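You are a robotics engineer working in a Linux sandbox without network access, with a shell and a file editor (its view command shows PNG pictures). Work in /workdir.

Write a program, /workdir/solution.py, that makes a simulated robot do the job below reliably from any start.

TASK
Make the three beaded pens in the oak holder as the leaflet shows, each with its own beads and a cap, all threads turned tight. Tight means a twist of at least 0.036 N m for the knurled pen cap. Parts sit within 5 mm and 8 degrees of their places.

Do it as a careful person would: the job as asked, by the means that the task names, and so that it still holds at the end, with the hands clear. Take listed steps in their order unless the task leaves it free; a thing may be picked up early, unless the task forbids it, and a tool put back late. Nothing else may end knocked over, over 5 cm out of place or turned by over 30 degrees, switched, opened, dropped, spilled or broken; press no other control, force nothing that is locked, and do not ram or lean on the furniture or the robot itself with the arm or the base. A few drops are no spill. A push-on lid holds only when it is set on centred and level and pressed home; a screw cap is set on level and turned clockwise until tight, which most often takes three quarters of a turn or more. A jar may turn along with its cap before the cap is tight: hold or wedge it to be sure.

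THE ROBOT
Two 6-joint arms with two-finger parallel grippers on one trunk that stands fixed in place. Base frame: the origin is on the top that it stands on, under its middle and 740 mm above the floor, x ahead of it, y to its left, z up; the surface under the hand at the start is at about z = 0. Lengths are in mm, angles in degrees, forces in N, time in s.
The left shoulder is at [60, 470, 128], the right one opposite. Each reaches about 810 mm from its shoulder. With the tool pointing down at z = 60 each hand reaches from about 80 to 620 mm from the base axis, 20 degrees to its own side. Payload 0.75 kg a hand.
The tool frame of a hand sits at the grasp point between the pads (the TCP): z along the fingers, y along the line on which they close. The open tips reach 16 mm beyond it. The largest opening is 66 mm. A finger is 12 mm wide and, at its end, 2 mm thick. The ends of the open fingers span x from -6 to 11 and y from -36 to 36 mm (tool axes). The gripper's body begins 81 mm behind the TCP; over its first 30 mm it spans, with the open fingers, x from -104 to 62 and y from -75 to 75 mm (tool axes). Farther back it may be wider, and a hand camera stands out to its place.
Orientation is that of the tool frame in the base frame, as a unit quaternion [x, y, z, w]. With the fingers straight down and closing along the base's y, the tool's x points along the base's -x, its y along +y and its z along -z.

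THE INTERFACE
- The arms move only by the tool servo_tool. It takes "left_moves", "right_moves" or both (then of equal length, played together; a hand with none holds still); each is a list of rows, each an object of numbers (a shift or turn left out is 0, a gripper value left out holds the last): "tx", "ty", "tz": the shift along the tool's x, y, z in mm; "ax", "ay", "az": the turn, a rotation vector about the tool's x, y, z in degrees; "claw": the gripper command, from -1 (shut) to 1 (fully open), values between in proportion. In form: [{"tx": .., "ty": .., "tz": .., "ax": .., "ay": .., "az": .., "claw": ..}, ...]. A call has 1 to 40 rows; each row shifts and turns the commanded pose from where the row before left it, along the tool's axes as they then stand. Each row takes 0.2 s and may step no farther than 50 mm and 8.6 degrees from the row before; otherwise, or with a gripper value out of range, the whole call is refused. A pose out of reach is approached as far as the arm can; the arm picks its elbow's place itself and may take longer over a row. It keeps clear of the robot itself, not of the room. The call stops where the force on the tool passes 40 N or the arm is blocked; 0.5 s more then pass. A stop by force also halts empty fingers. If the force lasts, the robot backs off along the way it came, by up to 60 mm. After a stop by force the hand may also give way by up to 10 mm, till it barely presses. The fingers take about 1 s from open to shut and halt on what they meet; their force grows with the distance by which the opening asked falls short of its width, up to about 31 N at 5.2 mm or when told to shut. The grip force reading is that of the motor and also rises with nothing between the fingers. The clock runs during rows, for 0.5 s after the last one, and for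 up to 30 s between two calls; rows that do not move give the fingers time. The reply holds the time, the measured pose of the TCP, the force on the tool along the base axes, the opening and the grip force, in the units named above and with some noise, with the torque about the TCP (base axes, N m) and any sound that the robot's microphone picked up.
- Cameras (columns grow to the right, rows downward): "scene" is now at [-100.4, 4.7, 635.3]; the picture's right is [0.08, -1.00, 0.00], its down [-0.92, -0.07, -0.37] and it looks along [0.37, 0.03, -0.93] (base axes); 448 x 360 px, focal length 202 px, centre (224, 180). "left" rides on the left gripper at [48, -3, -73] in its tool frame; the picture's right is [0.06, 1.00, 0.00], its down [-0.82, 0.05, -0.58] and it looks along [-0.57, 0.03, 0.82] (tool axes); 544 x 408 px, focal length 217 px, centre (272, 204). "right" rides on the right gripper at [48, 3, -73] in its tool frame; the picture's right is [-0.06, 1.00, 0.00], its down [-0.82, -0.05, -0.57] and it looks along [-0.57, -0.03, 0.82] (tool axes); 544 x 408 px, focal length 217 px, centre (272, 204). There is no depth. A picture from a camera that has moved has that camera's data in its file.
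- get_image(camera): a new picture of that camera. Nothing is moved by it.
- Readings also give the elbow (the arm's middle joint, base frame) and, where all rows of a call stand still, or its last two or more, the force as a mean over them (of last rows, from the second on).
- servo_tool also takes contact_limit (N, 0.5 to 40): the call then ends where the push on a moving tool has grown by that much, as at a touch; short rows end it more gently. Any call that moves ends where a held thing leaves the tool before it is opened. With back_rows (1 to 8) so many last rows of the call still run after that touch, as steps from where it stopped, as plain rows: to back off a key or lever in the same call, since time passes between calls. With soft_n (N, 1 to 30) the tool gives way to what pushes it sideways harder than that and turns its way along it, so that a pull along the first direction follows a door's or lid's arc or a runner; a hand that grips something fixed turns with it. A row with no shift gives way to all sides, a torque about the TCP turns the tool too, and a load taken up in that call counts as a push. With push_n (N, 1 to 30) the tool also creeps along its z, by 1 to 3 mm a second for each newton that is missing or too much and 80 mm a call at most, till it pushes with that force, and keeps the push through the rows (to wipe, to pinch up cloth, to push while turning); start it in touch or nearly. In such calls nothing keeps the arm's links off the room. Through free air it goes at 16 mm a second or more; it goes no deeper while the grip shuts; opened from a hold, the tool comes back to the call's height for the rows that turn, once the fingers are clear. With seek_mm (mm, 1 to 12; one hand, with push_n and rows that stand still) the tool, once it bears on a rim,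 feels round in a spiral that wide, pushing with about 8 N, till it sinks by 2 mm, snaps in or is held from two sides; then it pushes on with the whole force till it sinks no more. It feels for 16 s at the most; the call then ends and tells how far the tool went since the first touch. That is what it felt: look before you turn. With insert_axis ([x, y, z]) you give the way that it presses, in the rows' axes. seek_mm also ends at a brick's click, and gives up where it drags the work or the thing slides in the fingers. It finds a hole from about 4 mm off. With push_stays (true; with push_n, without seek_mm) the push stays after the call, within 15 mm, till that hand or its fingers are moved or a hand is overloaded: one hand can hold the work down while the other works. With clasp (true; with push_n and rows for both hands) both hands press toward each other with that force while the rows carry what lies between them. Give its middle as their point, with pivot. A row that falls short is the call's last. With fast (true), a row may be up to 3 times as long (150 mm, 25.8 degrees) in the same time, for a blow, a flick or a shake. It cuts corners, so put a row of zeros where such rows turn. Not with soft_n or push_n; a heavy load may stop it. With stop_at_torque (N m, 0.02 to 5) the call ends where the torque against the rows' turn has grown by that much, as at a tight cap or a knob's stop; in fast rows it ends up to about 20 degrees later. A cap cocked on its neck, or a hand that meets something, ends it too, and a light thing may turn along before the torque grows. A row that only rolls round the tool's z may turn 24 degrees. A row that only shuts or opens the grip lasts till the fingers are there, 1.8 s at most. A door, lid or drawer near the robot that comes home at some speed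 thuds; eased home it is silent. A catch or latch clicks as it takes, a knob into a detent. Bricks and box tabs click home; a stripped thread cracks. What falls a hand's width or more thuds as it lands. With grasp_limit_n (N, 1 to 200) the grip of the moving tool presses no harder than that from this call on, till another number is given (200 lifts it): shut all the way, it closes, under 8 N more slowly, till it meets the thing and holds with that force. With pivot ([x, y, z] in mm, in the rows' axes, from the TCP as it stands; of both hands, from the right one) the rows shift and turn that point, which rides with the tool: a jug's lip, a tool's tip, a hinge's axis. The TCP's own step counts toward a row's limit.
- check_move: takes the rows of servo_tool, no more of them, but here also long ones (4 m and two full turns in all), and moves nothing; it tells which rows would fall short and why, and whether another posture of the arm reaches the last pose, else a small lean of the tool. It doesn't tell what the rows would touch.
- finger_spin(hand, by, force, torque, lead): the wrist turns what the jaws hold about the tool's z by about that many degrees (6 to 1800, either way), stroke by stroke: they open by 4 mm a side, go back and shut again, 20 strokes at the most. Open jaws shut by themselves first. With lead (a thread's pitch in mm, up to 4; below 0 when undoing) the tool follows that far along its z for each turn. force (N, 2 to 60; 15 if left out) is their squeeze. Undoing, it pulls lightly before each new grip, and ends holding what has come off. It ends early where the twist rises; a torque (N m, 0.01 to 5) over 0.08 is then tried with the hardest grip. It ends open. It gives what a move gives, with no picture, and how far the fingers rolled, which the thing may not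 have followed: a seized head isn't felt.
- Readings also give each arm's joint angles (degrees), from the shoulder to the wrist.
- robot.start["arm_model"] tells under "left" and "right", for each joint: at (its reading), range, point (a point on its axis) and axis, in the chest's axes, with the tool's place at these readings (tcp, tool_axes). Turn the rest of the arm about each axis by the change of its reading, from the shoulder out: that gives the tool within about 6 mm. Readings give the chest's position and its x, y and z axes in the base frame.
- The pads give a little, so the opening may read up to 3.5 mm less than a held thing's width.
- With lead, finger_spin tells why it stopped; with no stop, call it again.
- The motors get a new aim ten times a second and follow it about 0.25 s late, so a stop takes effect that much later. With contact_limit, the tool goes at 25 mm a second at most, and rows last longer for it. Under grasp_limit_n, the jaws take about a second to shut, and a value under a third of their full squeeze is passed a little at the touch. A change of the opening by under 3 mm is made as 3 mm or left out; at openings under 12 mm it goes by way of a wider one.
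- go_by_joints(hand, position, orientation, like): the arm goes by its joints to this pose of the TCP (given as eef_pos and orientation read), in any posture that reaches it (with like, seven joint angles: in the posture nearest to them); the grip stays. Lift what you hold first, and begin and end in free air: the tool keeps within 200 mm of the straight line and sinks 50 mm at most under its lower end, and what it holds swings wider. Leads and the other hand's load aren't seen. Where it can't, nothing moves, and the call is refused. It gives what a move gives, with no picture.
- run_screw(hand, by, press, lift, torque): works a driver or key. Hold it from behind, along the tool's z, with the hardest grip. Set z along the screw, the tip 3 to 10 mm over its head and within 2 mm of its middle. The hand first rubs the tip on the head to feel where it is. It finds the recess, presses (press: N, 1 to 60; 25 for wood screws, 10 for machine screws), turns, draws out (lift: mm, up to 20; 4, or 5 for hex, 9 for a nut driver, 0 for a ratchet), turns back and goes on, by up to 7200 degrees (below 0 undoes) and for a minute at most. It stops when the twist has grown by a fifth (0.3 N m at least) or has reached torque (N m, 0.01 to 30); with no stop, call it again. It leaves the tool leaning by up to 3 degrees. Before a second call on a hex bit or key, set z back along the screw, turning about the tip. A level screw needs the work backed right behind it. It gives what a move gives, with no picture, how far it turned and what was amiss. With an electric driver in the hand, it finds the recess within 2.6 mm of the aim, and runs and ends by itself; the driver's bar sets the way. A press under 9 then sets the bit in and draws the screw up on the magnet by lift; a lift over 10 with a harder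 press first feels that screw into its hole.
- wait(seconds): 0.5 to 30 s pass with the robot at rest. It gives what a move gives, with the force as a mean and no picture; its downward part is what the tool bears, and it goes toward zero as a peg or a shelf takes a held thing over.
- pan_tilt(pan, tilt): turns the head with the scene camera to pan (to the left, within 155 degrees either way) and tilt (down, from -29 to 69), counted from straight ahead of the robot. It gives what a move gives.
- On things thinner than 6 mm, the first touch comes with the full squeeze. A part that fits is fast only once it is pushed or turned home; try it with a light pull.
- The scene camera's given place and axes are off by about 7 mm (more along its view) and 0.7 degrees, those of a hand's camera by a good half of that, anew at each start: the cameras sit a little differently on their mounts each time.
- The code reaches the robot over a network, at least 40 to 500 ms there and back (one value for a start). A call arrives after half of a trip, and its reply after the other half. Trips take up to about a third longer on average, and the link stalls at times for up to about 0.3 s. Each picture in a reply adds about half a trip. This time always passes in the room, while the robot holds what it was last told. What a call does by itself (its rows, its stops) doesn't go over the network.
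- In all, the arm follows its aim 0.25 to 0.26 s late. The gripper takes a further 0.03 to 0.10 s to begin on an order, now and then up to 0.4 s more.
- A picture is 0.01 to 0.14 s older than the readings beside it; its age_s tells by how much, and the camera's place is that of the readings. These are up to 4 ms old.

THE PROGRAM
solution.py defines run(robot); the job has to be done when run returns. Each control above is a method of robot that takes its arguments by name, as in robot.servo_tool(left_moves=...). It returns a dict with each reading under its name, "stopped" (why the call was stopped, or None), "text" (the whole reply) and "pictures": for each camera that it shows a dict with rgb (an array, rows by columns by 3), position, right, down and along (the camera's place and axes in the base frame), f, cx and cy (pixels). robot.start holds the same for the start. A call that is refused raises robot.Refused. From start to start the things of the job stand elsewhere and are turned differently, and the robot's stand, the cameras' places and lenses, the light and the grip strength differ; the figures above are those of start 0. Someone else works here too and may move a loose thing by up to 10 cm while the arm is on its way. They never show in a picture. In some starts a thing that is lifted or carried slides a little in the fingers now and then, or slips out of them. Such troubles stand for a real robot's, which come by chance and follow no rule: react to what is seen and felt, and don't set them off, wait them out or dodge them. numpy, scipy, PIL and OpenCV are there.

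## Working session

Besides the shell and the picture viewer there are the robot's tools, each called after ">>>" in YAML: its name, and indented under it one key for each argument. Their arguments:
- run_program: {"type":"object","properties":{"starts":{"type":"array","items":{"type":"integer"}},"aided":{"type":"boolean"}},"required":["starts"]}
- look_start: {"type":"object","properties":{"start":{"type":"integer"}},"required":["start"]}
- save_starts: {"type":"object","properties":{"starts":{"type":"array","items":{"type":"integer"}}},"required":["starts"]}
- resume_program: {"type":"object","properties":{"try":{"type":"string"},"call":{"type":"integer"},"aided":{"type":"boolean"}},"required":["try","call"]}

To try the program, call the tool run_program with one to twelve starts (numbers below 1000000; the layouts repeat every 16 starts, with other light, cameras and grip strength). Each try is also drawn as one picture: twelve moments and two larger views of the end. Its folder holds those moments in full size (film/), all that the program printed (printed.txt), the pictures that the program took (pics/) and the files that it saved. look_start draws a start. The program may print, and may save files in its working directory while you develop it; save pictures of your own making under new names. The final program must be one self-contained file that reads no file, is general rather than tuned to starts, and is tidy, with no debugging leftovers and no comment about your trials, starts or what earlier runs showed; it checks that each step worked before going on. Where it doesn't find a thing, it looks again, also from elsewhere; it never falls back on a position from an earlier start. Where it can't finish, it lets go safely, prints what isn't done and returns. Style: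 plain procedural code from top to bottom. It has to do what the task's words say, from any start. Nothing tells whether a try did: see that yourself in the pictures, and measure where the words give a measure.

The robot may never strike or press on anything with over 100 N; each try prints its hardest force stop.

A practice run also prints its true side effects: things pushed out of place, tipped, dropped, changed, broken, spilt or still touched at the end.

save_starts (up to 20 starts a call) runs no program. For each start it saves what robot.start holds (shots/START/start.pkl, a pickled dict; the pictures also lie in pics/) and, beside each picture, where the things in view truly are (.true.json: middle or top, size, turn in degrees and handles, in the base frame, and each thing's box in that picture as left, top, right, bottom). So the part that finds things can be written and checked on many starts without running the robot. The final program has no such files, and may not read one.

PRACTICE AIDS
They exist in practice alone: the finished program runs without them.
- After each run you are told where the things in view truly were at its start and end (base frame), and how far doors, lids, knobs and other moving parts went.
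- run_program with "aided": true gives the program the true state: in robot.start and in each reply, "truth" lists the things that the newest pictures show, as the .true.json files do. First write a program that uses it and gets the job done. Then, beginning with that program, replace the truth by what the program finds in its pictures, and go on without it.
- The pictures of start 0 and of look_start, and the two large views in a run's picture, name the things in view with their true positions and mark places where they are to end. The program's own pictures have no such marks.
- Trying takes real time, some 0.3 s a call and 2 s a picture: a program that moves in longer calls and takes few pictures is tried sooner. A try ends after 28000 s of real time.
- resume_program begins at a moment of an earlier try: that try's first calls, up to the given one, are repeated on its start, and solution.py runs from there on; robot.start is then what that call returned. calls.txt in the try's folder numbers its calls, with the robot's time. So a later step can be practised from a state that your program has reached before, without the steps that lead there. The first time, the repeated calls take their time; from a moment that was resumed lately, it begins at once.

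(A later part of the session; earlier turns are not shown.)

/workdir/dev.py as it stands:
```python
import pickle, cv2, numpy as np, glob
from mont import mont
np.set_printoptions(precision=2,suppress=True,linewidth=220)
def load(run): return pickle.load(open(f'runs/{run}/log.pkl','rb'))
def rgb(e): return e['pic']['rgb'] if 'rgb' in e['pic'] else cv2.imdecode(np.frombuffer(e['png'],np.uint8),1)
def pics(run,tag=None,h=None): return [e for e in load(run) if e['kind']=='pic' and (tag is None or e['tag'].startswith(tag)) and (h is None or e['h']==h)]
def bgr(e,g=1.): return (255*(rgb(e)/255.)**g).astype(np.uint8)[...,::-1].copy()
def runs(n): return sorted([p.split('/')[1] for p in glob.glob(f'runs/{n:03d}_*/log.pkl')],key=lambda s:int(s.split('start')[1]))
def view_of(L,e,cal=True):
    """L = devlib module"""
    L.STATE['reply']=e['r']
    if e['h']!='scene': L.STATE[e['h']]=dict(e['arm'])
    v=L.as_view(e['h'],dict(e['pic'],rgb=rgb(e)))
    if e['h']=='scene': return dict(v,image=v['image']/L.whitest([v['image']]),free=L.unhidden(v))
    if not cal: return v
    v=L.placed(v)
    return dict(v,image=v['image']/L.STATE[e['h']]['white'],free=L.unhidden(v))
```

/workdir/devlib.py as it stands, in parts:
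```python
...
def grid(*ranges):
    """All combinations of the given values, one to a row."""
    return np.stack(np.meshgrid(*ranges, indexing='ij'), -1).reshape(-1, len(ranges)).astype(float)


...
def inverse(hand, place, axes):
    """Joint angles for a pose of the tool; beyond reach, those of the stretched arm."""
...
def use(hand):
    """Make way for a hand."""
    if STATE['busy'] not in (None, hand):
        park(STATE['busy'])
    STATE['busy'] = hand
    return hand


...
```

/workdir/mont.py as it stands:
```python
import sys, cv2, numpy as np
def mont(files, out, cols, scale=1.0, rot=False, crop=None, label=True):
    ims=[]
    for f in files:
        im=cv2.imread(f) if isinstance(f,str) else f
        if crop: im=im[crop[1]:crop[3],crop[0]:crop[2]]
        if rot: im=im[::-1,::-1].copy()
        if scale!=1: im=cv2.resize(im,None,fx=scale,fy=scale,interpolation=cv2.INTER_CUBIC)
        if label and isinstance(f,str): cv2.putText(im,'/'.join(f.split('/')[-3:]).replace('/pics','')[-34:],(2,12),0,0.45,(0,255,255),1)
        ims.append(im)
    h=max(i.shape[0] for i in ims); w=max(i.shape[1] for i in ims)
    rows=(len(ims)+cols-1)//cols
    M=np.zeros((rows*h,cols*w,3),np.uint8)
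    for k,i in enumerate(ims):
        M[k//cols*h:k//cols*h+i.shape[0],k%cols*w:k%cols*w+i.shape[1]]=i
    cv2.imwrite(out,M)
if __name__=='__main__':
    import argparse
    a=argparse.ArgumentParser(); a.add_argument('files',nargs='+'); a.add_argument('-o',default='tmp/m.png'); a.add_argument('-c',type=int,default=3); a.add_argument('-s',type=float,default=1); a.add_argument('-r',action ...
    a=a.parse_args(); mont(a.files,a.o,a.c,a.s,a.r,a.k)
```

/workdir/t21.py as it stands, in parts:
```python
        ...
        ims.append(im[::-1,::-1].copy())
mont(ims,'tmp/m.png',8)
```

```bash
cd /workdir && for s in 0 1 3 4 5 7 8 12; do echo == $s; grep -E " (stroke|plan|TROUBLE) " runs/033_start$s/out.txt | awk '{ if ($2=="plan") printf "\n%s l%d n%s: ", $3, $5, $8; else if ($2=="TROUBLE") printf "!"; else printf "%d ", $NF*100 }'; echo; done; grep -h -B3 "TROUBLE in close_pen the .* does not get" runs/033_start{3,4,5,7,8,12}/out.txt | grep arrive | cut -c1-60 | paste - - - | head -30
```

```text
== 0

right l0 n11: 11 13 12 8 8 10 10 4 3 10 12 10 9 14 18 14 14 15 14 15 
right l0 n11: 12 15 12 22 15 14 17 15 13 16 16 
right l0 n11: 8 8 10 9 9 7 8 7 13 9 8 14 12 8 18 14 
right l0 n11: 12 11 10 10 9 8 11 10 13 8 13 10 17 15 15 13 12 11 16 14 
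right l-8 n11: 15 12 17 21 
== 1

right l8 n11: 18 10 13 10 18 13 14 10 9 12 15 18 15 14 12 18 18 20 21 
left l0 n11: 17 12 10 14 15 13 14 13 14 12 15 15 18 16 21 21 
left l0 n11: 15 13 10 11 14 11 11 12 11 14 16 15 12 17 18 
== 3

left l-8 n11: 15 15 16 11 14 15 14 14 15 12 16 22 18 20 
left l0 n11: 12 14 10 10 13 6 !
left l0 n11: 12 10 12 13 !
left l0 n11: 11 18 18 
left l0 n11: 12 11 15 14 12 12 8 10 7 13 14 17 14 15 19 16 17 
== 4
!
right l-22 n11: 17 18 15 17 16 17 18 40 !
left l-29 n11: 13 15 13 !
left l-29 n11: 17 20 18 20 21 23 22 19 8 21 18 !
left l-29 n11: 17 4 17 20 20 23 9 23 
left l-8 n11: 14 12 !
left l-8 n11: 7 11 11 12 14 14 15 11 !
left l-8 n11: 17 !
left l-8 n11: !
left l-8 n11: 17 15 
left l0 n11: !
left l0 n11: 12 13 12 13 16 9 6 14 11 13 12 16 12 16 13 15 12 19 16 14 
left l8 n11: 12 17 14 13 19 15 17 15 15 17 14 20 17 20 
== 5
!!
left l8 n11: 14 12 12 12 13 9 13 7 13 14 13 15 15 7 18 17 
right l0 n11: 12 11 15 !
right l0 n11: 12 12 8 11 8 7 9 14 13 13 !
right l0 n11: 14 18 13 15 12 12 12 16 17 16 19 
right l-15 n10: 7 8 8 11 12 11 12 6 13 13 8 12 13 16 20 14 16 16 17 17 
== 7
!
right l0 n11: 12 10 11 9 14 1 10 12 12 5 14 16 14 10 16 17 
right l0 n11: 7 12 13 10 13 12 11 1 8 11 10 !
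right l0 n11: 16 17 14 16 18 15 14 17 !
right l0 n11: 18 
right l0 n11: 5 8 13 11 9 12 11 13 7 10 13 17 13 14 12 18 16 15 17 18 
== 8
!!!
left l0 n11: 17 12 11 12 15 15 16 13 14 16 18 !
left l0 n11: 16 16 18 16 14 15 17 16 19 17 19 20 19 19 20 20 
left l0 n11: 14 10 12 13 15 12 13 13 15 10 22 18 18 21 19 
left l0 n11: 14 11 11 14 9 10 12 13 10 14 18 18 20 
== 12

left l0 n11: 17 13 9 16 11 8 14 12 8 13 14 20 17 22 
left l0 n11: 13 13 14 13 17 16 10 15 10 16 16 18 16 19 19 
left l-8 n11: 20 12 !
left l-8 n11: 9 19 15 10 14 13 12 12 15 16 13 16 20 19 
1604.5 arrive 1 [-0.22 -0.43  1.07]	1624.7 arrive 3 [0.77 0.07 5.16]	1846.6 arrive 2 [-0.44  0.86  1.58]
1866.9 arrive 3 [ 0.47 -0.64  9.05]	1387.5 arrive 1 [-0.7   0.15 -0.36]	1407.6 arrive 3 [ 1.65 -0.09  4.21]
1600.0 arrive 1 [0.77 0.07 0.58]	1620.1 arrive 3 [ 1.16 -0.82  5.87]	1964.1 arrive 3 [-0.67 -0.53  0.98]
1984.3 arrive 3 [1.01 0.39 4.98]	2511.3 arrive 3 [-0.19 -0.87 -2.49]	2531.3 arrive 3 [-0.41  0.34  8.9 ]
2824.9 arrive 2 [0.16 0.4  0.03]	2844.8 arrive 3 [-0.44 -0.3   3.92]	3012.6 arrive 3 [ 0.09  0.9  -1.57]
3034.4 arrive 4 [-0.11 -0.28  4.83]	3167.3 arrive 2 [-0.04  0.04 -0.13]	3197.6 arrive 3 [0.68 0.41 9.82]
3562.0 arrive 3 [-0.75  0.58  0.62]	3590.7 arrive 3 [ 0.62 -1.51  5.39]	2623.6 arrive 3 [-1.21 -0.46 -0.66]
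2644.1 arrive 3 [-0.61  0.21  5.36]	2981.2 arrive 2 [-0.69  0.2   0.41]	3001.7 arrive 3 [-0.07 -0.08  4.12]
2246.2 arrive 2 [ 0.14 -0.14 -1.79]	2271.9 arrive 4 [0.53 1.38 4.53]	2377.0 arrive 3 [-0.05  0.56  0.26]
2400.2 arrive 3 [-0.15 -0.52  5.6 ]	1899.4 arrive 1 [-1.01  0.75  0.13]	1921.1 arrive 4 [-1.22 -0.15  5.37]
```

```bash
cd /workdir && for s in 0 1 3 4 5 7 8 12; do echo == $s; grep -E " (stroke|plan|TROUBLE) " runs/033_start$s/out.txt | awk '{ if ($2=="plan") printf "\n%s l%d n%s: ", $3, $5, $8; else if ($2=="TROUBLE") printf "!"; else printf "%d ", $(NF-1)*100 }'; echo; done; cat t14.py
```

```text
== 0

right l0 n11: 8 10 9 9 7 7 10 6 12 13 16 18 16 21 23 21 22 16 21 21 
right l0 n11: 23 18 20 18 23 24 23 17 19 16 25 
right l0 n11: 8 12 8 8 7 10 8 9 12 11 16 22 22 26 24 17 
right l0 n11: 10 8 9 10 12 10 10 9 10 6 17 18 22 23 20 15 23 26 22 18 
right l-8 n11: 26 19 23 17 
== 1

right l8 n11: 13 11 12 15 12 12 13 10 13 13 17 22 19 28 20 27 25 28 24 
left l0 n11: 12 16 14 13 13 11 14 12 13 18 18 28 24 31 23 28 
left l0 n11: 14 7 9 12 13 9 12 11 14 13 19 25 26 27 22 
== 3

left l-8 n11: 13 14 10 12 15 11 13 12 12 13 23 25 28 26 
left l0 n11: 10 8 9 12 10 12 !
left l0 n11: 12 12 15 9 !
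left l0 n11: 21 19 26 
left l0 n11: 8 10 13 11 12 9 13 12 11 12 22 27 27 26 23 28 25 
== 4
!
right l-22 n11: 18 20 16 19 17 16 17 45 !
left l-29 n11: 15 11 19 !
left l-29 n11: 23 25 21 21 21 24 22 22 22 26 24 !
left l-29 n11: 26 20 28 19 20 24 8 25 
left l-8 n11: 9 10 !
left l-8 n11: 13 13 15 10 12 8 12 13 !
left l-8 n11: 20 !
left l-8 n11: !
left l-8 n11: 24 21 
left l0 n11: !
left l0 n11: 6 9 9 16 12 12 10 13 14 13 16 21 17 24 14 26 28 19 22 22 
left l8 n11: 19 21 19 18 23 18 23 22 27 24 26 25 20 21 
== 5
!!
left l8 n11: 11 13 11 14 14 11 18 12 15 14 19 27 26 22 20 20 
right l0 n11: 12 9 12 !
right l0 n11: 11 7 7 9 6 9 5 16 19 18 !
right l0 n11: 24 21 28 14 23 18 18 25 25 23 22 
right l-15 n10: 15 6 8 12 14 12 8 8 9 14 11 14 22 28 24 24 15 24 23 24 
== 7
!
right l0 n11: 8 8 11 12 12 11 10 10 14 8 13 22 20 20 14 22 
right l0 n11: 11 13 13 14 11 12 9 11 11 6 16 !
right l0 n11: 21 22 21 18 24 23 23 21 !
right l0 n11: 28 
right l0 n11: 12 9 11 9 14 13 12 14 10 15 16 24 22 20 19 21 20 23 22 22 
== 8
!!!
left l0 n11: 16 14 9 16 11 15 14 18 16 12 23 !
left l0 n11: 31 27 27 27 28 32 33 26 31 25 30 22 32 28 32 28 
left l0 n11: 10 11 13 12 14 14 13 11 14 9 20 26 28 26 30 
left l0 n11: 10 13 14 9 15 12 13 12 12 10 21 23 26 
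== 12

left l0 n11: 15 12 13 14 16 12 16 14 9 12 20 27 25 25 
left l0 n11: 12 12 13 13 15 17 16 13 16 13 22 27 25 28 26 
left l-8 n11: 21 17 !
left l-8 n11: 13 14 13 13 10 15 17 15 21 27 24 27 27 26 
import sys
from dev import *
import devlib as L
run,t0,t1=sys.argv[1],float(sys.argv[2]),float(sys.argv[3])
for e in load(run):
    if e['kind']=='move' and t0<=e['r']['time_s']<=t1:
        h=e['h']; r=e['r']
        q=L.inverse(h,np.array(r[h+'_eef_pos']),L.Rotation.from_quat(r[h+'_orientation']).as_matrix())
        print(r['time_s'],h[0],'aim',e['aim'],'q',q,'pos',np.array(r[h+'_eef_pos']),'aimpos',L.forward(h,e['aim'])[0],'F',np.array(r[h+'_ft_force']),r[h+'_opening'], 'STOP' if r['stopped'] else '')
```

```bash
cd /workdir && python t14.py 033_start3 1838 1868 | cut -c1-200; echo; python t14.py 033_start4 3160 3198 | cut -c1-200
```

```text
1838.0 l aim [ 59.21  31.55  54.75  -0.17  92.15 -98.12] q [ 61.13  32.17  55.88  -0.29  91.37 -98.71] pos [308.3  21.8 160.2] aimpos [323.06  29.71 171.72] F [ 6.  -9.4  3.6] 31.6 
1842.8 l aim [58.41 33.19 52.5   0.07 92.77  2.21] q [60.85 32.91 54.26 -0.36 92.25  1.5 ] pos [312.   20.8 162.1] aimpos [331.64  27.82 168.89] F [-7.7 13.3 -3.6] 31.6 
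1844.7 l aim [58.41 32.2  53.34 -0.06 92.45  1.91] q [60.77 32.93 54.4  -0.32 91.93  1.42] pos [312.8  20.5 161.2] aimpos [330.89  29.96 173.36] F [  5.5 -11.5   3. ] 31.6 
1846.6 l aim [58.22 32.6  52.84  0.15 92.58  1.81] q [60.68 32.96 54.22 -0.38 91.97  1.43] pos [313.9  20.6 161.8] aimpos [332.46  29.25 172.4 ] F [ 3.6 -9.6  3.1] 31.6 
1848.2 l aim [58.77 32.26 53.24 -0.33 92.53  2.03] q [60.74 32.73 54.64 -0.24 91.56  1.39] pos [313.   20.2 161.7] aimpos [328.96  28.69 173.36] F [  7.5 -13.3   4.2] 13.0 
1853.1 l aim [ 58.72  31.7   54.05   0.04  92.46 -98.27] q [ 61.03  32.51  55.05  -0.14  92.15 -98.47] pos [308.7  21.8 161.5] aimpos [326.81  30.53 174.09] F [  7.8 -13.1   4. ] 13.0 
1856.4 l aim [ 59.12  31.81  54.09  -0.1   92.69 -97.98] q [ 61.04  32.45  55.4   -0.18  91.97 -98.57] pos [308.5  22.3 160.2] aimpos [323.74  29.68 172.85] F [  6.3 -10.7   3. ] 31.9 
1861.1 l aim [58.41 33.19 52.5  -0.01 92.77  2.21] q [60.69 32.81 54.55 -0.22 91.84  1.35] pos [313.   20.9 161.5] aimpos [331.89  27.94 168.89] F [-6.5 11.7 -3.7] 31.9 
1863.0 l aim [58.41 32.2  53.34 -0.06 92.45  1.91] q [60.87 32.73 54.75 -0.32 91.77  1.52] pos [311.7  20.7 161.1] aimpos [330.89  29.96 173.36] F [  6.  -12.6   3.6] 31.9 
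1865.0 l aim [58.12 32.8  52.48  0.15 92.73  1.71] q [60.42 32.76 54.43 -0.14 91.7   1.34] pos [315.3  21.2 162.6] aimpos [333.56  29.13 172.5 ] F [ 4.4 -9.5  3.1] 31.9 
1866.9 l aim [58.2  33.08 52.22  0.16 92.91  1.7 ] q [60.57 32.91 52.89 -0.12 92.67  1.23] pos [314.8  19.1 169.3] aimpos [333.11  28.37 171.29] F [ 1.3 -1.4  3.2] 31.9 

3162.4 r aim [  41.85   21.71  111.95  113.     39.15 -132.85] q [  41.37   22.16  112.02  112.06   39.46 -132.26] pos [378.3 -32.7 100.8] aimpos [377.24 -29.81 106.  ] F [ 1.6 -0.1  3.8] 31.7 
3163.5 r aim [  44.84   27.47  104.34  115.08   36.76 -132.53] q [  44.48   27.69  105.92  115.15   36.78 -132.97] pos [384.2   0.3  85.2] aimpos [386.62   7.76  97.55] F [-4.6 -5.5  4.7] 31.7 
3165.4 r aim [  45.69   29.3   102.02  115.38   36.01 -132.02] q [  45.34   29.59  103.15  115.17   35.91 -132.6 ] pos [387.6  12.5  82.3] aimpos [388.58  18.68  93.2 ] F [-5.7 -7.4  1.8] 31.7 
3167.3 r aim [  45.68   29.62  101.81  115.23   36.34 -131.6 ] q [  45.37   29.92  103.02  115.43   36.2  -131.99] pos [387.3  13.4  80.9] aimpos [388.28  19.54  91.9 ] F [-6.  -5.7  4. ] 31.7 
3168.8 r aim [  45.48   28.73  102.53  115.67   36.13 -132.05] q [  45.39   30.    103.02  115.75   36.24 -132.03] pos [387.5  13.6  80.6] aimpos [389.11  16.23  96.25] F [ 2.7  4.  -0.6] 9.7 
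3177.2 l aim [  60.25   13.66   85.42  -21.62   57.82 -135.81] q [  59.92   14.36   86.09  -21.16   58.4  -135.76] pos [364.7  66.6 174.1] aimpos [365.13  61.86 185.86] F [-5.1 10.  -1.9] 31.7 
3178.8 l aim [  65.24   15.44   82.71  -23.35   60.66 -130.25] q [  65.11   15.96   83.7   -23.06   60.69 -130.47] pos [334.7  40.2 175. ] aimpos [335.97  36.76 186.32] F [-3.8 11.4 -3. ] 31.7 
3180.5 l aim [  66.64   22.91   71.05  -22.77   64.94 -131.15] q [  66.33   23.34   72.17  -22.44   64.86 -130.94] pos [340.5   2.2 176.1] aimpos [340.21  -1.91 187.81] F [-5.  12.1 -3. ] 31.7 
3191.8 l aim [56.21 39.34 35.25 -7.13 98.3  52.25] q [56.51 41.17 36.55 -7.23 98.03 52.36] pos [384.4  24.8 180.2] aimpos [386.4   26.46 204.72] F [ 12.7 -19.8   5.1] 31.7 
3193.7 l aim [56.19 37.6  43.23 -7.13 92.18 52.82] q [56.56 39.16 44.53 -7.13 91.67 52.61] pos [383.9  24.6 157.9] aimpos [387.14  26.1  179.89] F [ 12.1 -18.4   4.1] 31.7 
3195.7 l aim [56.09 37.97 42.14 -6.96 92.84 52.83] q [56.35 39.16 42.86 -7.01 92.56 52.49] pos [386.   24.2 166.8] aimpos [387.87  25.63 182.07] F [  8.  -12.7   4.9] 31.7 
3197.6 l aim [56.15 38.16 42.43 -6.94 92.73 52.89] q [56.39 39.14 42.29 -7.02 93.15 52.46] pos [385.4  24.4 169.9] aimpos [387.29  25.44 178.7 ] F [ 3.7 -6.8  4.3] 31.7 
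```

```bash
cd /workdir && cat > t25.py <<'E'
import sys
from dev import *
import devlib as L
import matplotlib; matplotlib.use('Agg'); import matplotlib.pyplot as plt
R=sys.argv[1:]
fig,ax=plt.subplots(len(R),2,figsize=(16,2.6*len(R)),squeeze=False)
for row,run in zip(ax,R):
    M=[e for e in load(run) if e['kind']=='move']
    for a,h in zip(row,L.HANDS):
        T=[];D=[]
        for e in M:
            if e['h']==h:
                r=e['r']; q=L.inverse(h,np.array(r[h+'_eef_pos']),L.Rotation.from_quat(r[h+'_orientation']).as_matrix())
                T.append(r['time_s']); D.append(e['aim']-q)
        D=np.array(D)
        for j in range(6): a.plot(T,D[:,j]+0,'.',ms=2,label=str(j))
        a.set_ylim(-4,4); a.set_title(run+' '+h,fontsize=8); a.grid()
ax[0,0].legend(ncol=6,markerscale=5); plt.tight_layout(); plt.savefig('tmp/m.png',dpi=90)
E
python t25.py 033_start3 033_start4 033_start5 033_start7
```

```text
Traceback (most recent call last):
  File "/workdir/t25.py", line 4, in <module>
    import matplotlib; matplotlib.use('Agg'); import matplotlib.pyplot as plt
    ^^^^^^^^^^^^^^^^^
ModuleNotFoundError: No module named 'matplotlib'
```

View /workdir/tmp/m.png

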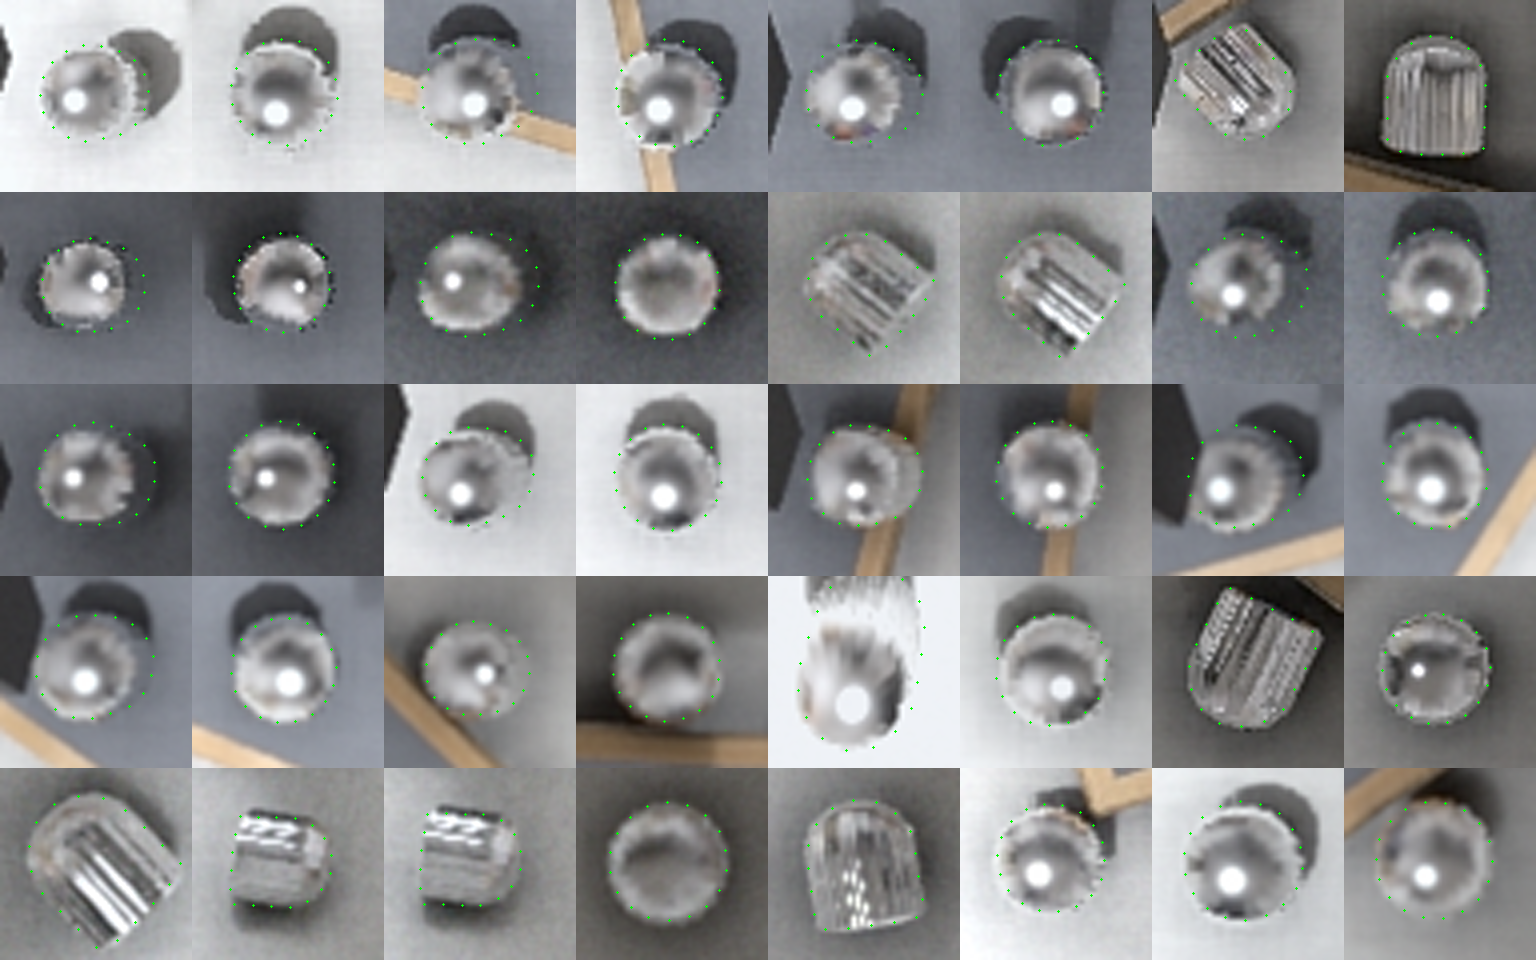

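```bash
cd /workdir && cat > t25.py <<'E'
import sys
from dev import *
import devlib as L
for run in sys.argv[1:]:
    M=[e for e in load(run) if e['kind']=='move']
    for h in L.HANDS:
        T=[];D=[]
        for e in M:
            if e['h']==h:
                r=e['r']; q=L.inverse(h,np.array(r[h+'_eef_pos']),L.Rotation.from_quat(r[h+'_orientation']).as_matrix())
                T.append(r['time_s']); D.append(e['aim']-q)
        D=np.array(D); n=40
        print(run,h,' '.join('%d:%.1f'%(T[k],np.median(D[k:k+n,0])) for k in range(0,len(T),n)))
E
python t25.py 033_start3 033_start4 033_start5 033_start7 033_start0
```

```text
033_start3 left 5:-0.1 232:0.0 349:-0.0 1008:-0.2 1134:-0.1 1259:-1.4 1382:-2.2 1513:-2.1 1632:-2.1 1853:-2.1 2076:-2.1 2194:-2.2 2334:-2.1 2461:-2.0
033_start3 right 9:-0.1 392:-0.2 482:-0.1 569:-0.1 653:-0.2 758:-0.2 849:-0.0 1486:-0.0 2003:-0.2
033_start4 left 5:-0.1 238:-0.2 332:-0.1 1144:-0.0 1429:-0.0 1628:-0.0 1851:-0.0 1973:-0.1 2195:-0.0 2342:-0.0 2475:-0.1 2696:-0.2 2816:-0.1 3034:-0.1 3348:-0.0 3488:-0.1 3639:-0.1 3833:-0.1 3953:-0.1 4073:-0.1 4281:-0.2 4400:-0.2 4516:-0.1
033_start4 right 9:-0.2 425:-0.2 516:-0.2 610:-0.1 702:-0.2 789:-0.2 985:-0.2 1070:-0.2 1303:-0.3 1415:0.1 2008:0.1 2615:0.0 3119:0.1 3558:-0.1 4215:-0.1
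033_start5 left 5:-0.1 246:-0.1 349:-0.1 1980:-0.0 2104:-0.2 2219:-0.2 2337:-0.1 2473:0.0 2704:-0.0 3405:-0.1 3512:0.0
033_start5 right 8:-0.0 405:-0.2 480:-0.2 560:-0.2 636:-0.2 814:-0.0 907:-0.1 1024:-0.2 1125:-0.1 1217:-0.2 1319:-0.1 1402:-0.1 1477:-0.2 1551:-0.1 1629:-0.2 1703:-0.2 1864:-0.1 2401:-0.2 2742:-0.2 2894:-0.1 3072:-0.1 3234:-0.1 3516:-0.2 3638:-0.1 3758:-0.1 3883:-0.3
033_start7 left 7:-0.0 289:0.0 403:-0.0 1374:-0.0 1863:-0.0 1999:0.3 2756:0.4 2939:0.4
033_start7 right 9:-0.1 620:-0.1 757:-0.2 867:-0.1 1008:-0.1 1122:-0.1 1243:-0.1 1348:-0.1 1595:-0.1 1732:-0.0 2040:-0.2 2167:-0.1 2368:-0.0 2542:0.0 2779:0.1 3073:0.1 3215:0.1 3362:0.1
033_start0 left 6:-0.1 266:0.0 1023:-0.0 1569:0.0 2000:-0.0 2470:0.0 2996:0.2
033_start0 right 9:-0.1 441:-0.2 568:-0.1 676:-0.2 787:-0.2 885:-0.1 979:-0.1 1211:-0.1 1340:-0.1 1474:-0.0 1694:-0.1 1832:-0.1 2096:-0.0 2225:-0.0 2360:-0.0 2631:0.0 2772:-0.1 2906:-0.0 3142:-0.0
```

```bash
cd /workdir && python t14.py 033_start3 1290 1345 | cut -c1-150; awk '$1>1290 && $1<1345' runs/033_start3/out.txt | cut -c1-160; grep -n -E "^ *(4[0-9][0-9]|5[0-9][0-9])" runs/033_start3/calls.txt | head -3
```

```text
1296.6 r aim [ 45.85  20.74  72.72  28.42  74.5  111.7 ] q [ 45.52  22.48  73.83  28.4   74.32 111.3 ] pos [347.4 -46.6 175. ] aimpos [345.89 -43.83 1
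1298.3 r aim [ 41.69  26.97  64.32  29.    78.97 109.23] q [ 41.9   27.37  65.6   28.65  78.91 109.54] pos [384.4 -52.5 177.3] aimpos [387.92 -50.54 1
1300.0 r aim [ 42.54  37.21  46.64  28.09  85.28 113.45] q [ 42.14  37.6   47.94  28.15  85.23 113.29] pos [412.1 -24.6 178.5] aimpos [411.16 -20.46 1
1305.1 r aim [  6.02 -16.85  98.57   1.48  99.62   7.21] q [  6.5  -16.04  98.86   1.55  99.3    7.75] pos [ 322.7 -434.7  270.6] aimpos [ 320.66 -437
1309.3 l aim [ 70.85  -4.86 137.57   5.13  74.99   8.85] q [ 70.85  -4.82 137.58   4.91  74.91   9.25] pos [ 97.7 311.1  51.7] aimpos [ 96.97 310.92  
1311.6 l aim [ 56.61  -5.5  138.38  -1.97  75.21  -1.78] q [ 56.77  -5.31 138.33  -1.69  75.43  -1.76] pos [150.3 342.6  51.8] aimpos [151.82 342.8   
1313.3 l aim [ 64.08  -6.74 138.49   1.71  75.12   4.02] q [ 64.15  -6.07 138.55   1.56  74.95   4.02] pos [123.8 326.3  52.6] aimpos [123.81 325.52  
1319.8 l aim [ 39.54  -1.11 141.46  17.84  74.06  19.26] q [ 41.25  -1.34 141.31  16.78  74.09  18.83] pos [128.8 335.8  39.2] aimpos [130.21 335.63  
1322.2 l aim [ 39.32   3.81 142.77  18.6   68.19  17.38] q [ 40.9    3.66 142.6   17.61  68.1   16.52] pos [129.1 335.9  13.8] aimpos [130.03 336.06  
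1323.7 l aim [ 40.58   3.14 142.14  17.76  68.26  16.54] q [ 41.68   3.58 142.52  16.83  68.16  16.04] pos [128.8 336.8  13.8] aimpos [132.47 333.3   
1325.1 l aim [ 41.36  -3.27 140.13  16.16  75.54  18.57] q [ 42.54  -2.16 140.5   15.27  75.02  17.35] pos [131.1 335.7  43.4] aimpos [134.18 332.84  
1331.8 l aim [ 70.52  12.72 117.94 -33.84  72.93 -41.46] q [ 72.18  12.28 118.7  -34.63  72.38 -41.96] pos [252.4 225.4  53.5] aimpos [258.16 229.06  
1333.9 l aim [ 70.09  16.74 119.06 -34.66  68.8  -38.31] q [ 71.92  16.48 119.79 -35.39  67.85 -38.38] pos [252.9 224.7  23. ] aimpos [259.61 230.18  
1335.8 l aim [ 68.74  17.   118.54 -34.1   69.57 -38.63] q [ 70.9   16.72 119.13 -34.5   68.84 -38.83] pos [255.6 228.   23.9] aimpos [264.27 234.73  
1337.4 l aim [ 70.42  16.15 118.51 -34.17  69.17 -38.74] q [ 71.92  16.8  119.14 -34.56  68.42 -38.9 ] pos [251.5 223.4  22.9] aimpos [258.24 226.03  
1338.7 l aim [ 71.44  11.69 116.75 -33.07  73.38 -42.28] q [ 73.08  12.34 118.3  -33.9   72.28 -42.02] pos [247.1 220.1  53.2] aimpos [254.48 219.38  
1340.3 l aim [ 68.75   0.27 129.21 -30.51  62.76 -52.45] q [ 70.66   1.06 129.56 -31.49  62.3  -52.26] pos [235.2 250.1  56.4] aimpos [240.64 254.63  
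1342.2 l aim [ 65.4   10.3  115.86 -30.45  64.88 -56.78] q [ 67.51   9.89 117.32 -31.13  63.82 -56.43] pos [270.8 203.4  56.1] aimpos [281.36 206.9   
1343.9 l aim [ 67.21   4.84 122.97 -30.64  63.65 -54.05] q [ 68.62   5.31 123.83 -31.27  62.71 -54.56] pos [253.6 228.5  56.1] aimpos [259.55 230.96  
1300.0 THREADED cap 0.87 1.0 [  0.4  -1.5 146. ] ('err', array([0.09, 0.17, 0.  ]), 1)
1313.3 examine cap [120.1 339.4   7. ] clear 0.74 colour 0.99 [-0.76 -0.41  0.5 ] 0.27 [1.   0.07 0.  ] ('err', array([-2.08, -2.04,  0.  ]), 90)
1313.3    on table -1.0
1313.3 no way: the left hand has no way to [120. 339.   8.]
1319.8 hover [0.  0.3 0. ] 0.85 0.98 grip [  7.8 169.2  38. ]
1322.2 arrive 1 [ 0.13 -0.41 -0.11]
1323.7 grip cap 13.0 height -0.12
1335.8 arrive 2 [-2.12 -1.17  0.37]
1343.9 examine cap [266.5 241.3  12.4] clear 0.93 colour 1.0 [-0.36 -0.22  0.91] 0.08 [-0.68 -0.74  0.  ] ('err', array([-0.87, -1.41, -2.6 ]), 90)
1343.9    on left board -3.6
400:400 705.8 s servo_tool
401:401 707.7 s servo_tool
402:402 709.7 s servo_tool
```

```bash
cd /workdir; ls; wc -l src/*.py; cat src/a_arm.py
```

```text
an1.py
an2.py
an3.py
an4.py
an5.py
an6.py
build.py
crop.py
d.py
dev.py
devlib.py
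ed.py
exp.py
exp2.py
exp_full.py
exp_head.py
kin.py
lib0.py
lib1.py
mock.py
mont.py
out.txt
pics
runs
shots
solution.py
src
start0
t1.py
t10.py
t11.py
t12.py
t13.py
t14.py
t15.py
t16.py
t17.py
t18.py
t19.py
t2.py
t20.py
t21.py
t22.py
t23.py
t24.py
t25.py
t3.py
t4.py
t5.py
t6.py
t7.py
t8.py
t9.py
tab.py
tmp
v.py
vis0.py
  270 src/a_arm.py
  105 src/b_room.py
  372 src/c_see.py
  177 src/d_parts.py
   43 src/dev_log.py
  133 src/e_survey.py
  190 src/f_pick.py
  103 src/g_pens.py
  100 src/h_thread.py
  135 src/i_caps.py
   52 src/j_run.py
 1680 total
from itertools import combinations

import cv2
import numpy as np
from scipy import ndimage
from scipy.optimize import least_squares
from scipy.spatial.transform import Rotation

# The leaflet's pens from left to right, seen from the holder's red stripe, each with its beads from the bottom up.
DESIGN = dict(pink=('purple', 'white', 'orange'), teal=('yellow', 'red', 'black'), purple=('green', 'pink', 'blue'))


# ---------------------------------------------------------------- geometry

UP = np.array([0., 0, 1])
YAWS = np.arange(0, 360, 10)


class Trouble(Exception):
    """A step did not work."""


class NoWay(Trouble):
    """The hand has no room for a step."""


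def carefully(step, *arguments):
    """Do a step. Where it fails, say so and return None."""
    try:
        return step(*arguments)
    except Trouble as trouble:
        print(trouble)
        out('TROUBLE in', step.__name__, trouble)  #DEV


def turn(vector):
    return Rotation.from_rotvec(vector, degrees=True).as_matrix()


def turn_of(matrix):
    return Rotation.from_matrix(matrix).as_rotvec(degrees=True)


def rot_y(angle):
    c, s = np.cos(np.radians(angle)), np.sin(np.radians(angle))
    return np.array([[c, 0, s], [0, 1, 0], [-s, 0, c]])


def rot_z(angle):
    c, s = np.cos(np.radians(angle)), np.sin(np.radians(angle))
    return np.array([[c, -s, 0], [s, c, 0], [0, 0, 1]])


def level(angle):
    """The level unit vector with this heading."""
    return rot_z(angle)[:, 0]


def norm(v):
    return np.linalg.norm(v, axis=-1)


def unit(v):
    return v / np.maximum(norm(v), 1e-9)[..., None]


def heading(v):
    return np.degrees(np.arctan2(v[1], v[0]))


def wrap(angle):
    return (angle + 180) % 360 - 180


def grid(*ranges):
    """All combinations of the given values, one to a row."""
    return np.stack(np.meshgrid(*ranges, indexing='ij'), -1).reshape(-1, len(ranges)).astype(float)


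def grip_axes(yaw, lean=0.):
    """Fingers down, the camera's side towards the heading yaw, and the tips leaning that way."""
    return rot_z(yaw) @ rot_y(-lean) @ np.diag([1., -1, -1])


# ---------------------------------------------------------------- the arms

HANDS = ('left', 'right')
SIDE = {'left': 1, 'right': -1}
SHOULDER = {hand: np.array([60., 470 * SIDE[hand], 128]) for hand in HANDS}
LOWEST = np.array([-150., -95, 24, -160, 15, -166])
HIGHEST = np.array([150., 75, 165, 160, 120, 166])
FRICTION = np.array([.26, .57, .42, .15, .16, .3])  # degrees by which a moving joint trails its aim
STATE = {}


def outward(hand, place):
    return heading(place[:2] - SHOULDER[hand][:2])


def forward(hand, q):
    """Pose of the tool at the joint angles q."""
    s = -SIDE[hand]
    axes = rot_z(s * q[0]) @ rot_y(q[1])
    place = SHOULDER[hand] + axes @ [60, 0, 300]
    axes = axes @ rot_y(q[2])
    place = place + axes[:, 2] * 300
    axes = axes @ rot_z(s * q[3]) @ rot_y(q[4]) @ rot_z(s * q[5])
    return place + axes[:, 2] * 200, axes


def inverse(hand, place, axes):
    """Joint angles for a pose of the tool; beyond reach, those of the stretched arm."""
    s = -SIDE[hand]
    wrist = place - axes[:, 2] * 200 - SHOULDER[hand]
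    span, upper, bend = norm(wrist), np.hypot(60, 300), heading([300, 60])
    elbow = np.degrees(np.arccos(np.clip((span ** 2 - upper ** 2 - 300 ** 2) / (600 * upper), -1, 1)))
    lift = np.degrees(np.arccos(np.clip((span ** 2 + upper ** 2 - 300 ** 2) / (2 * upper * span), -1, 1)))
    q1, q2 = heading([wrist[2], norm(wrist[:2])]) - lift - bend, elbow + bend
    m = (rot_z(heading(wrist)) @ rot_y(q1 + q2)).T @ axes
    q3, q4, q5 = heading(m[:, 2]), np.degrees(np.arccos(np.clip(m[2, 2], -1, 1))), heading([-m[2, 0], m[2, 1]])
    return np.array([s * heading(wrist), q1, q2, s * q3, q4, s * q5])


def joints_for(hand, place, axes):
    """The joint readings at which the tool truly has this pose."""
    return inverse(hand, place - STATE[hand]['shift'], axes) - STATE[hand]['zero']


def true_pose(hand, q):
    place, axes = forward(hand, q + STATE[hand]['zero'])
    return place + STATE[hand]['shift'], axes


def leeway(q):
    """Degrees left to the nearest joint limit, or until the elbow stands out too far to the side."""
    elbow = -306 * np.sin(np.radians(q[1] + 11)) * np.sin(np.radians(q[0]))
    return min((q - LOWEST).min(), (HIGHEST - q).min(), (55 - elbow) / 5)


def read_pose(hand):
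    reply = STATE['reply']
    return np.array(reply[hand + '_eef_pos'], float), Rotation.from_quat(reply[hand + '_orientation']).as_matrix()


def read_joints(hand):
    return inverse(hand, *read_pose(hand))


def pose(hand):
    return true_pose(hand, read_joints(hand))


def opening(hand):
    return STATE['reply'][hand + '_opening']


def reset_aim(hand, aim):
    """Give the arm a known aim, from which later rows count."""
    place, axes = forward(hand, aim)
    STATE['reply'] = STATE['robot'].go_by_joints(hand=hand, position=place.tolist(), like=list(STATE['reply'][hand + '_joint angles']),
                                                 orientation=Rotation.from_matrix(axes).as_quat().tolist())
    STATE[hand]['aim'] = aim


def follow(hand, aims, width=None):
    """Send the arm's aim along a list of joint angles. The robot takes rows in tenths, so they are added up as such."""
    arm, rows = STATE[hand], []
    place, axes = forward(hand, arm['aim'])
    for next_place, next_axes in (forward(hand, q) for q in aims):
        for parts in range(int(max(norm(next_place - place) / 48, norm(turn_of(axes.T @ next_axes)) / 8.3)) + 1, 0, -1):
            step = (np.r_[axes.T @ (next_place - place), turn_of(axes.T @ next_axes)] / parts).round(1)
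            rows.append(dict(zip(('tx', 'ty', 'tz', 'ax', 'ay', 'az'), step.tolist())))
            place, axes = place + axes @ step[:3], axes @ turn(step[3:])
    if width is not None:
        rows[0]['claw'] = float(np.clip(width / 33 - 1, -1, 1))
    for first in range(0, len(rows), 40):
        STATE['reply'] = STATE['robot'].servo_tool(**{hand + '_moves': rows[first:first + 40]})
        log_move(hand, aims, first + 40 >= len(rows))  #DEV
        if STATE['reply']['stopped']:
            arm['aim'] = read_joints(hand)
            raise Trouble('the %s arm was stopped: %s' % (hand, STATE['reply']['stopped']))
        if 'out of reach' in STATE['reply']['text']:
            reset_aim(hand, read_joints(hand) + sag(hand, read_joints(hand)))
            raise Trouble('the %s arm fell short of its aim' % hand)
    arm['aim'] = inverse(hand, place, axes)


def sag(hand, q):
    """By how much the aim has to lead the joints to carry the arm's weight."""
    return STATE[hand]['sag'] - [0, np.sin(np.radians(q[1] + 11)), 0, 0, 0, 0]


def drive(hand, path, width=None):
    """Move the joints along a path. The aim leads them by what weight and friction take."""
    aims, way, last = [], np.zeros(6), read_joints(hand)
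    for q in path:
        way, last = np.clip(way + (q - last) / .2, -1, 1), q
        aims.append(q + sag(hand, q) + FRICTION * way)
    follow(hand, aims, width)
    log_drive(hand, path, way)  #DEV


def set_jaws(hand, width):
    """Open or shut the fingers with the arm at rest."""
    drive(hand, [read_joints(hand)] * 4, width)


def arrive(hand, goal, run_up, tolerance, rounds=1):
    """Come to joint angles precisely: always by the same run-up, with an aim that leads by what the joints trailed in the mean."""
    top = goal + run_up + sag(hand, goal + run_up)
    aim, leads = goal + sag(hand, goal) - FRICTION * np.clip(run_up / .4, -1, 1), []
    for count in range(1, 17):
        back = STATE[hand]['aim'] if leads else top
        follow(hand, [(back + top) / 2, top, top] + [top + (aim - top) * t for t in (.35, .7, 1)])
        leads.append(aim - read_joints(hand))
        aim, miss = goal + np.mean(leads[-8:], 0), pose(hand)[0] - true_pose(hand, goal)[0]
        close = norm(miss[:2]) < tolerance * (1 + count / 10) and abs(miss[2]) < min(1 + count / 2, 3)
        if close and count >= rounds or miss[2] > 3.5 and count > 2:
            break
    out('arrive', count, miss)  #DEV
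    if norm(miss) > 3.5:
        raise NoWay('the %s hand does not get to its place' % hand)
    return aim


def straight(hand, start, end, step):
    """Joint angles along the straight way of the tool between two sets of joint angles."""
    (p0, r0), (p1, r1) = forward(hand, start), forward(hand, end)
    swing = turn_of(r0.T @ r1)
    count = int(max(norm(p1 - p0) / step, norm(swing) / 7)) + 1
    return [inverse(hand, p0 + (p1 - p0) * t, r0 @ turn(swing * t)) for t in np.arange(1, count + 1) / count]


def by_joints(hand, start, end, bow=0):
    """Joint angles along the way on which all joints turn evenly, with a soft start and end. The waist may bow out on it."""
    def at(t):
        return start + (end - start) * t - [bow * np.sin(np.pi * t), 0, 0, 0, 0, 0]
    poses = [forward(hand, at(t)) for t in np.linspace(0, 1, 9)]
    pace = max(max(norm(b[0] - a[0]) / 28, norm(turn_of(a[1].T @ b[1])) / 5.6) for a, b in zip(poses, poses[1:]))
    return [at(t - np.sin(2 * np.pi * t) / (5 * np.pi)) for t in np.linspace(0, 1, int(8 * pace) + 3)[1:]]


def upward(hand, q, height):
    """Joint angles from q up to a height: straight, or where the joints don't allow that, by one joint alone."""
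    path = [q]
    for _ in range(25):
        place, axes = true_pose(hand, path[-1])
        rise = min(20, height - place[2])
        if rise < 1:
            break
        turned = np.degrees(rise / max(norm(place[:2] - SHOULDER[hand][:2]), 300)) * np.eye(6)
        options = [joints_for(hand, place + rise * UP, axes), path[-1] - turned[1], path[-1] - 2 * turned[2]]
        options = [q for q in options if leeway(q) > min(0, leeway(path[-1])) - .01 and np.abs(q - path[-1]).max() < 15]
        path += options[:1]
    return path


def begin(robot):
    """Start from a known aim of both arms, with nothing measured yet."""
    STATE.update(robot=robot, reply=robot.start, blocks={}, parts={}, failed=[], done={}, strokes={}, busy=None,
                 chance=np.random.default_rng(0))
    for hand in HANDS:
        place, axes = read_pose(hand)
        STATE[hand] = dict(zero=np.zeros(6), shift=np.zeros(3), sag=np.array([0, -.2, -.4, 0, -.2, 0]),
                           eye=MOUNT[hand][0], eye_axes=MOUNT[hand][1], load=np.zeros((0, 3)), origin=None,
                           eye_shift=robot.start['pictures'][hand]['position'] - place - axes @ MOUNT[hand][0])
    for hand in HANDS:
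        place, axes = read_pose(hand)
        reset_aim(hand, inverse(hand, place + 20 * UP, axes))
```

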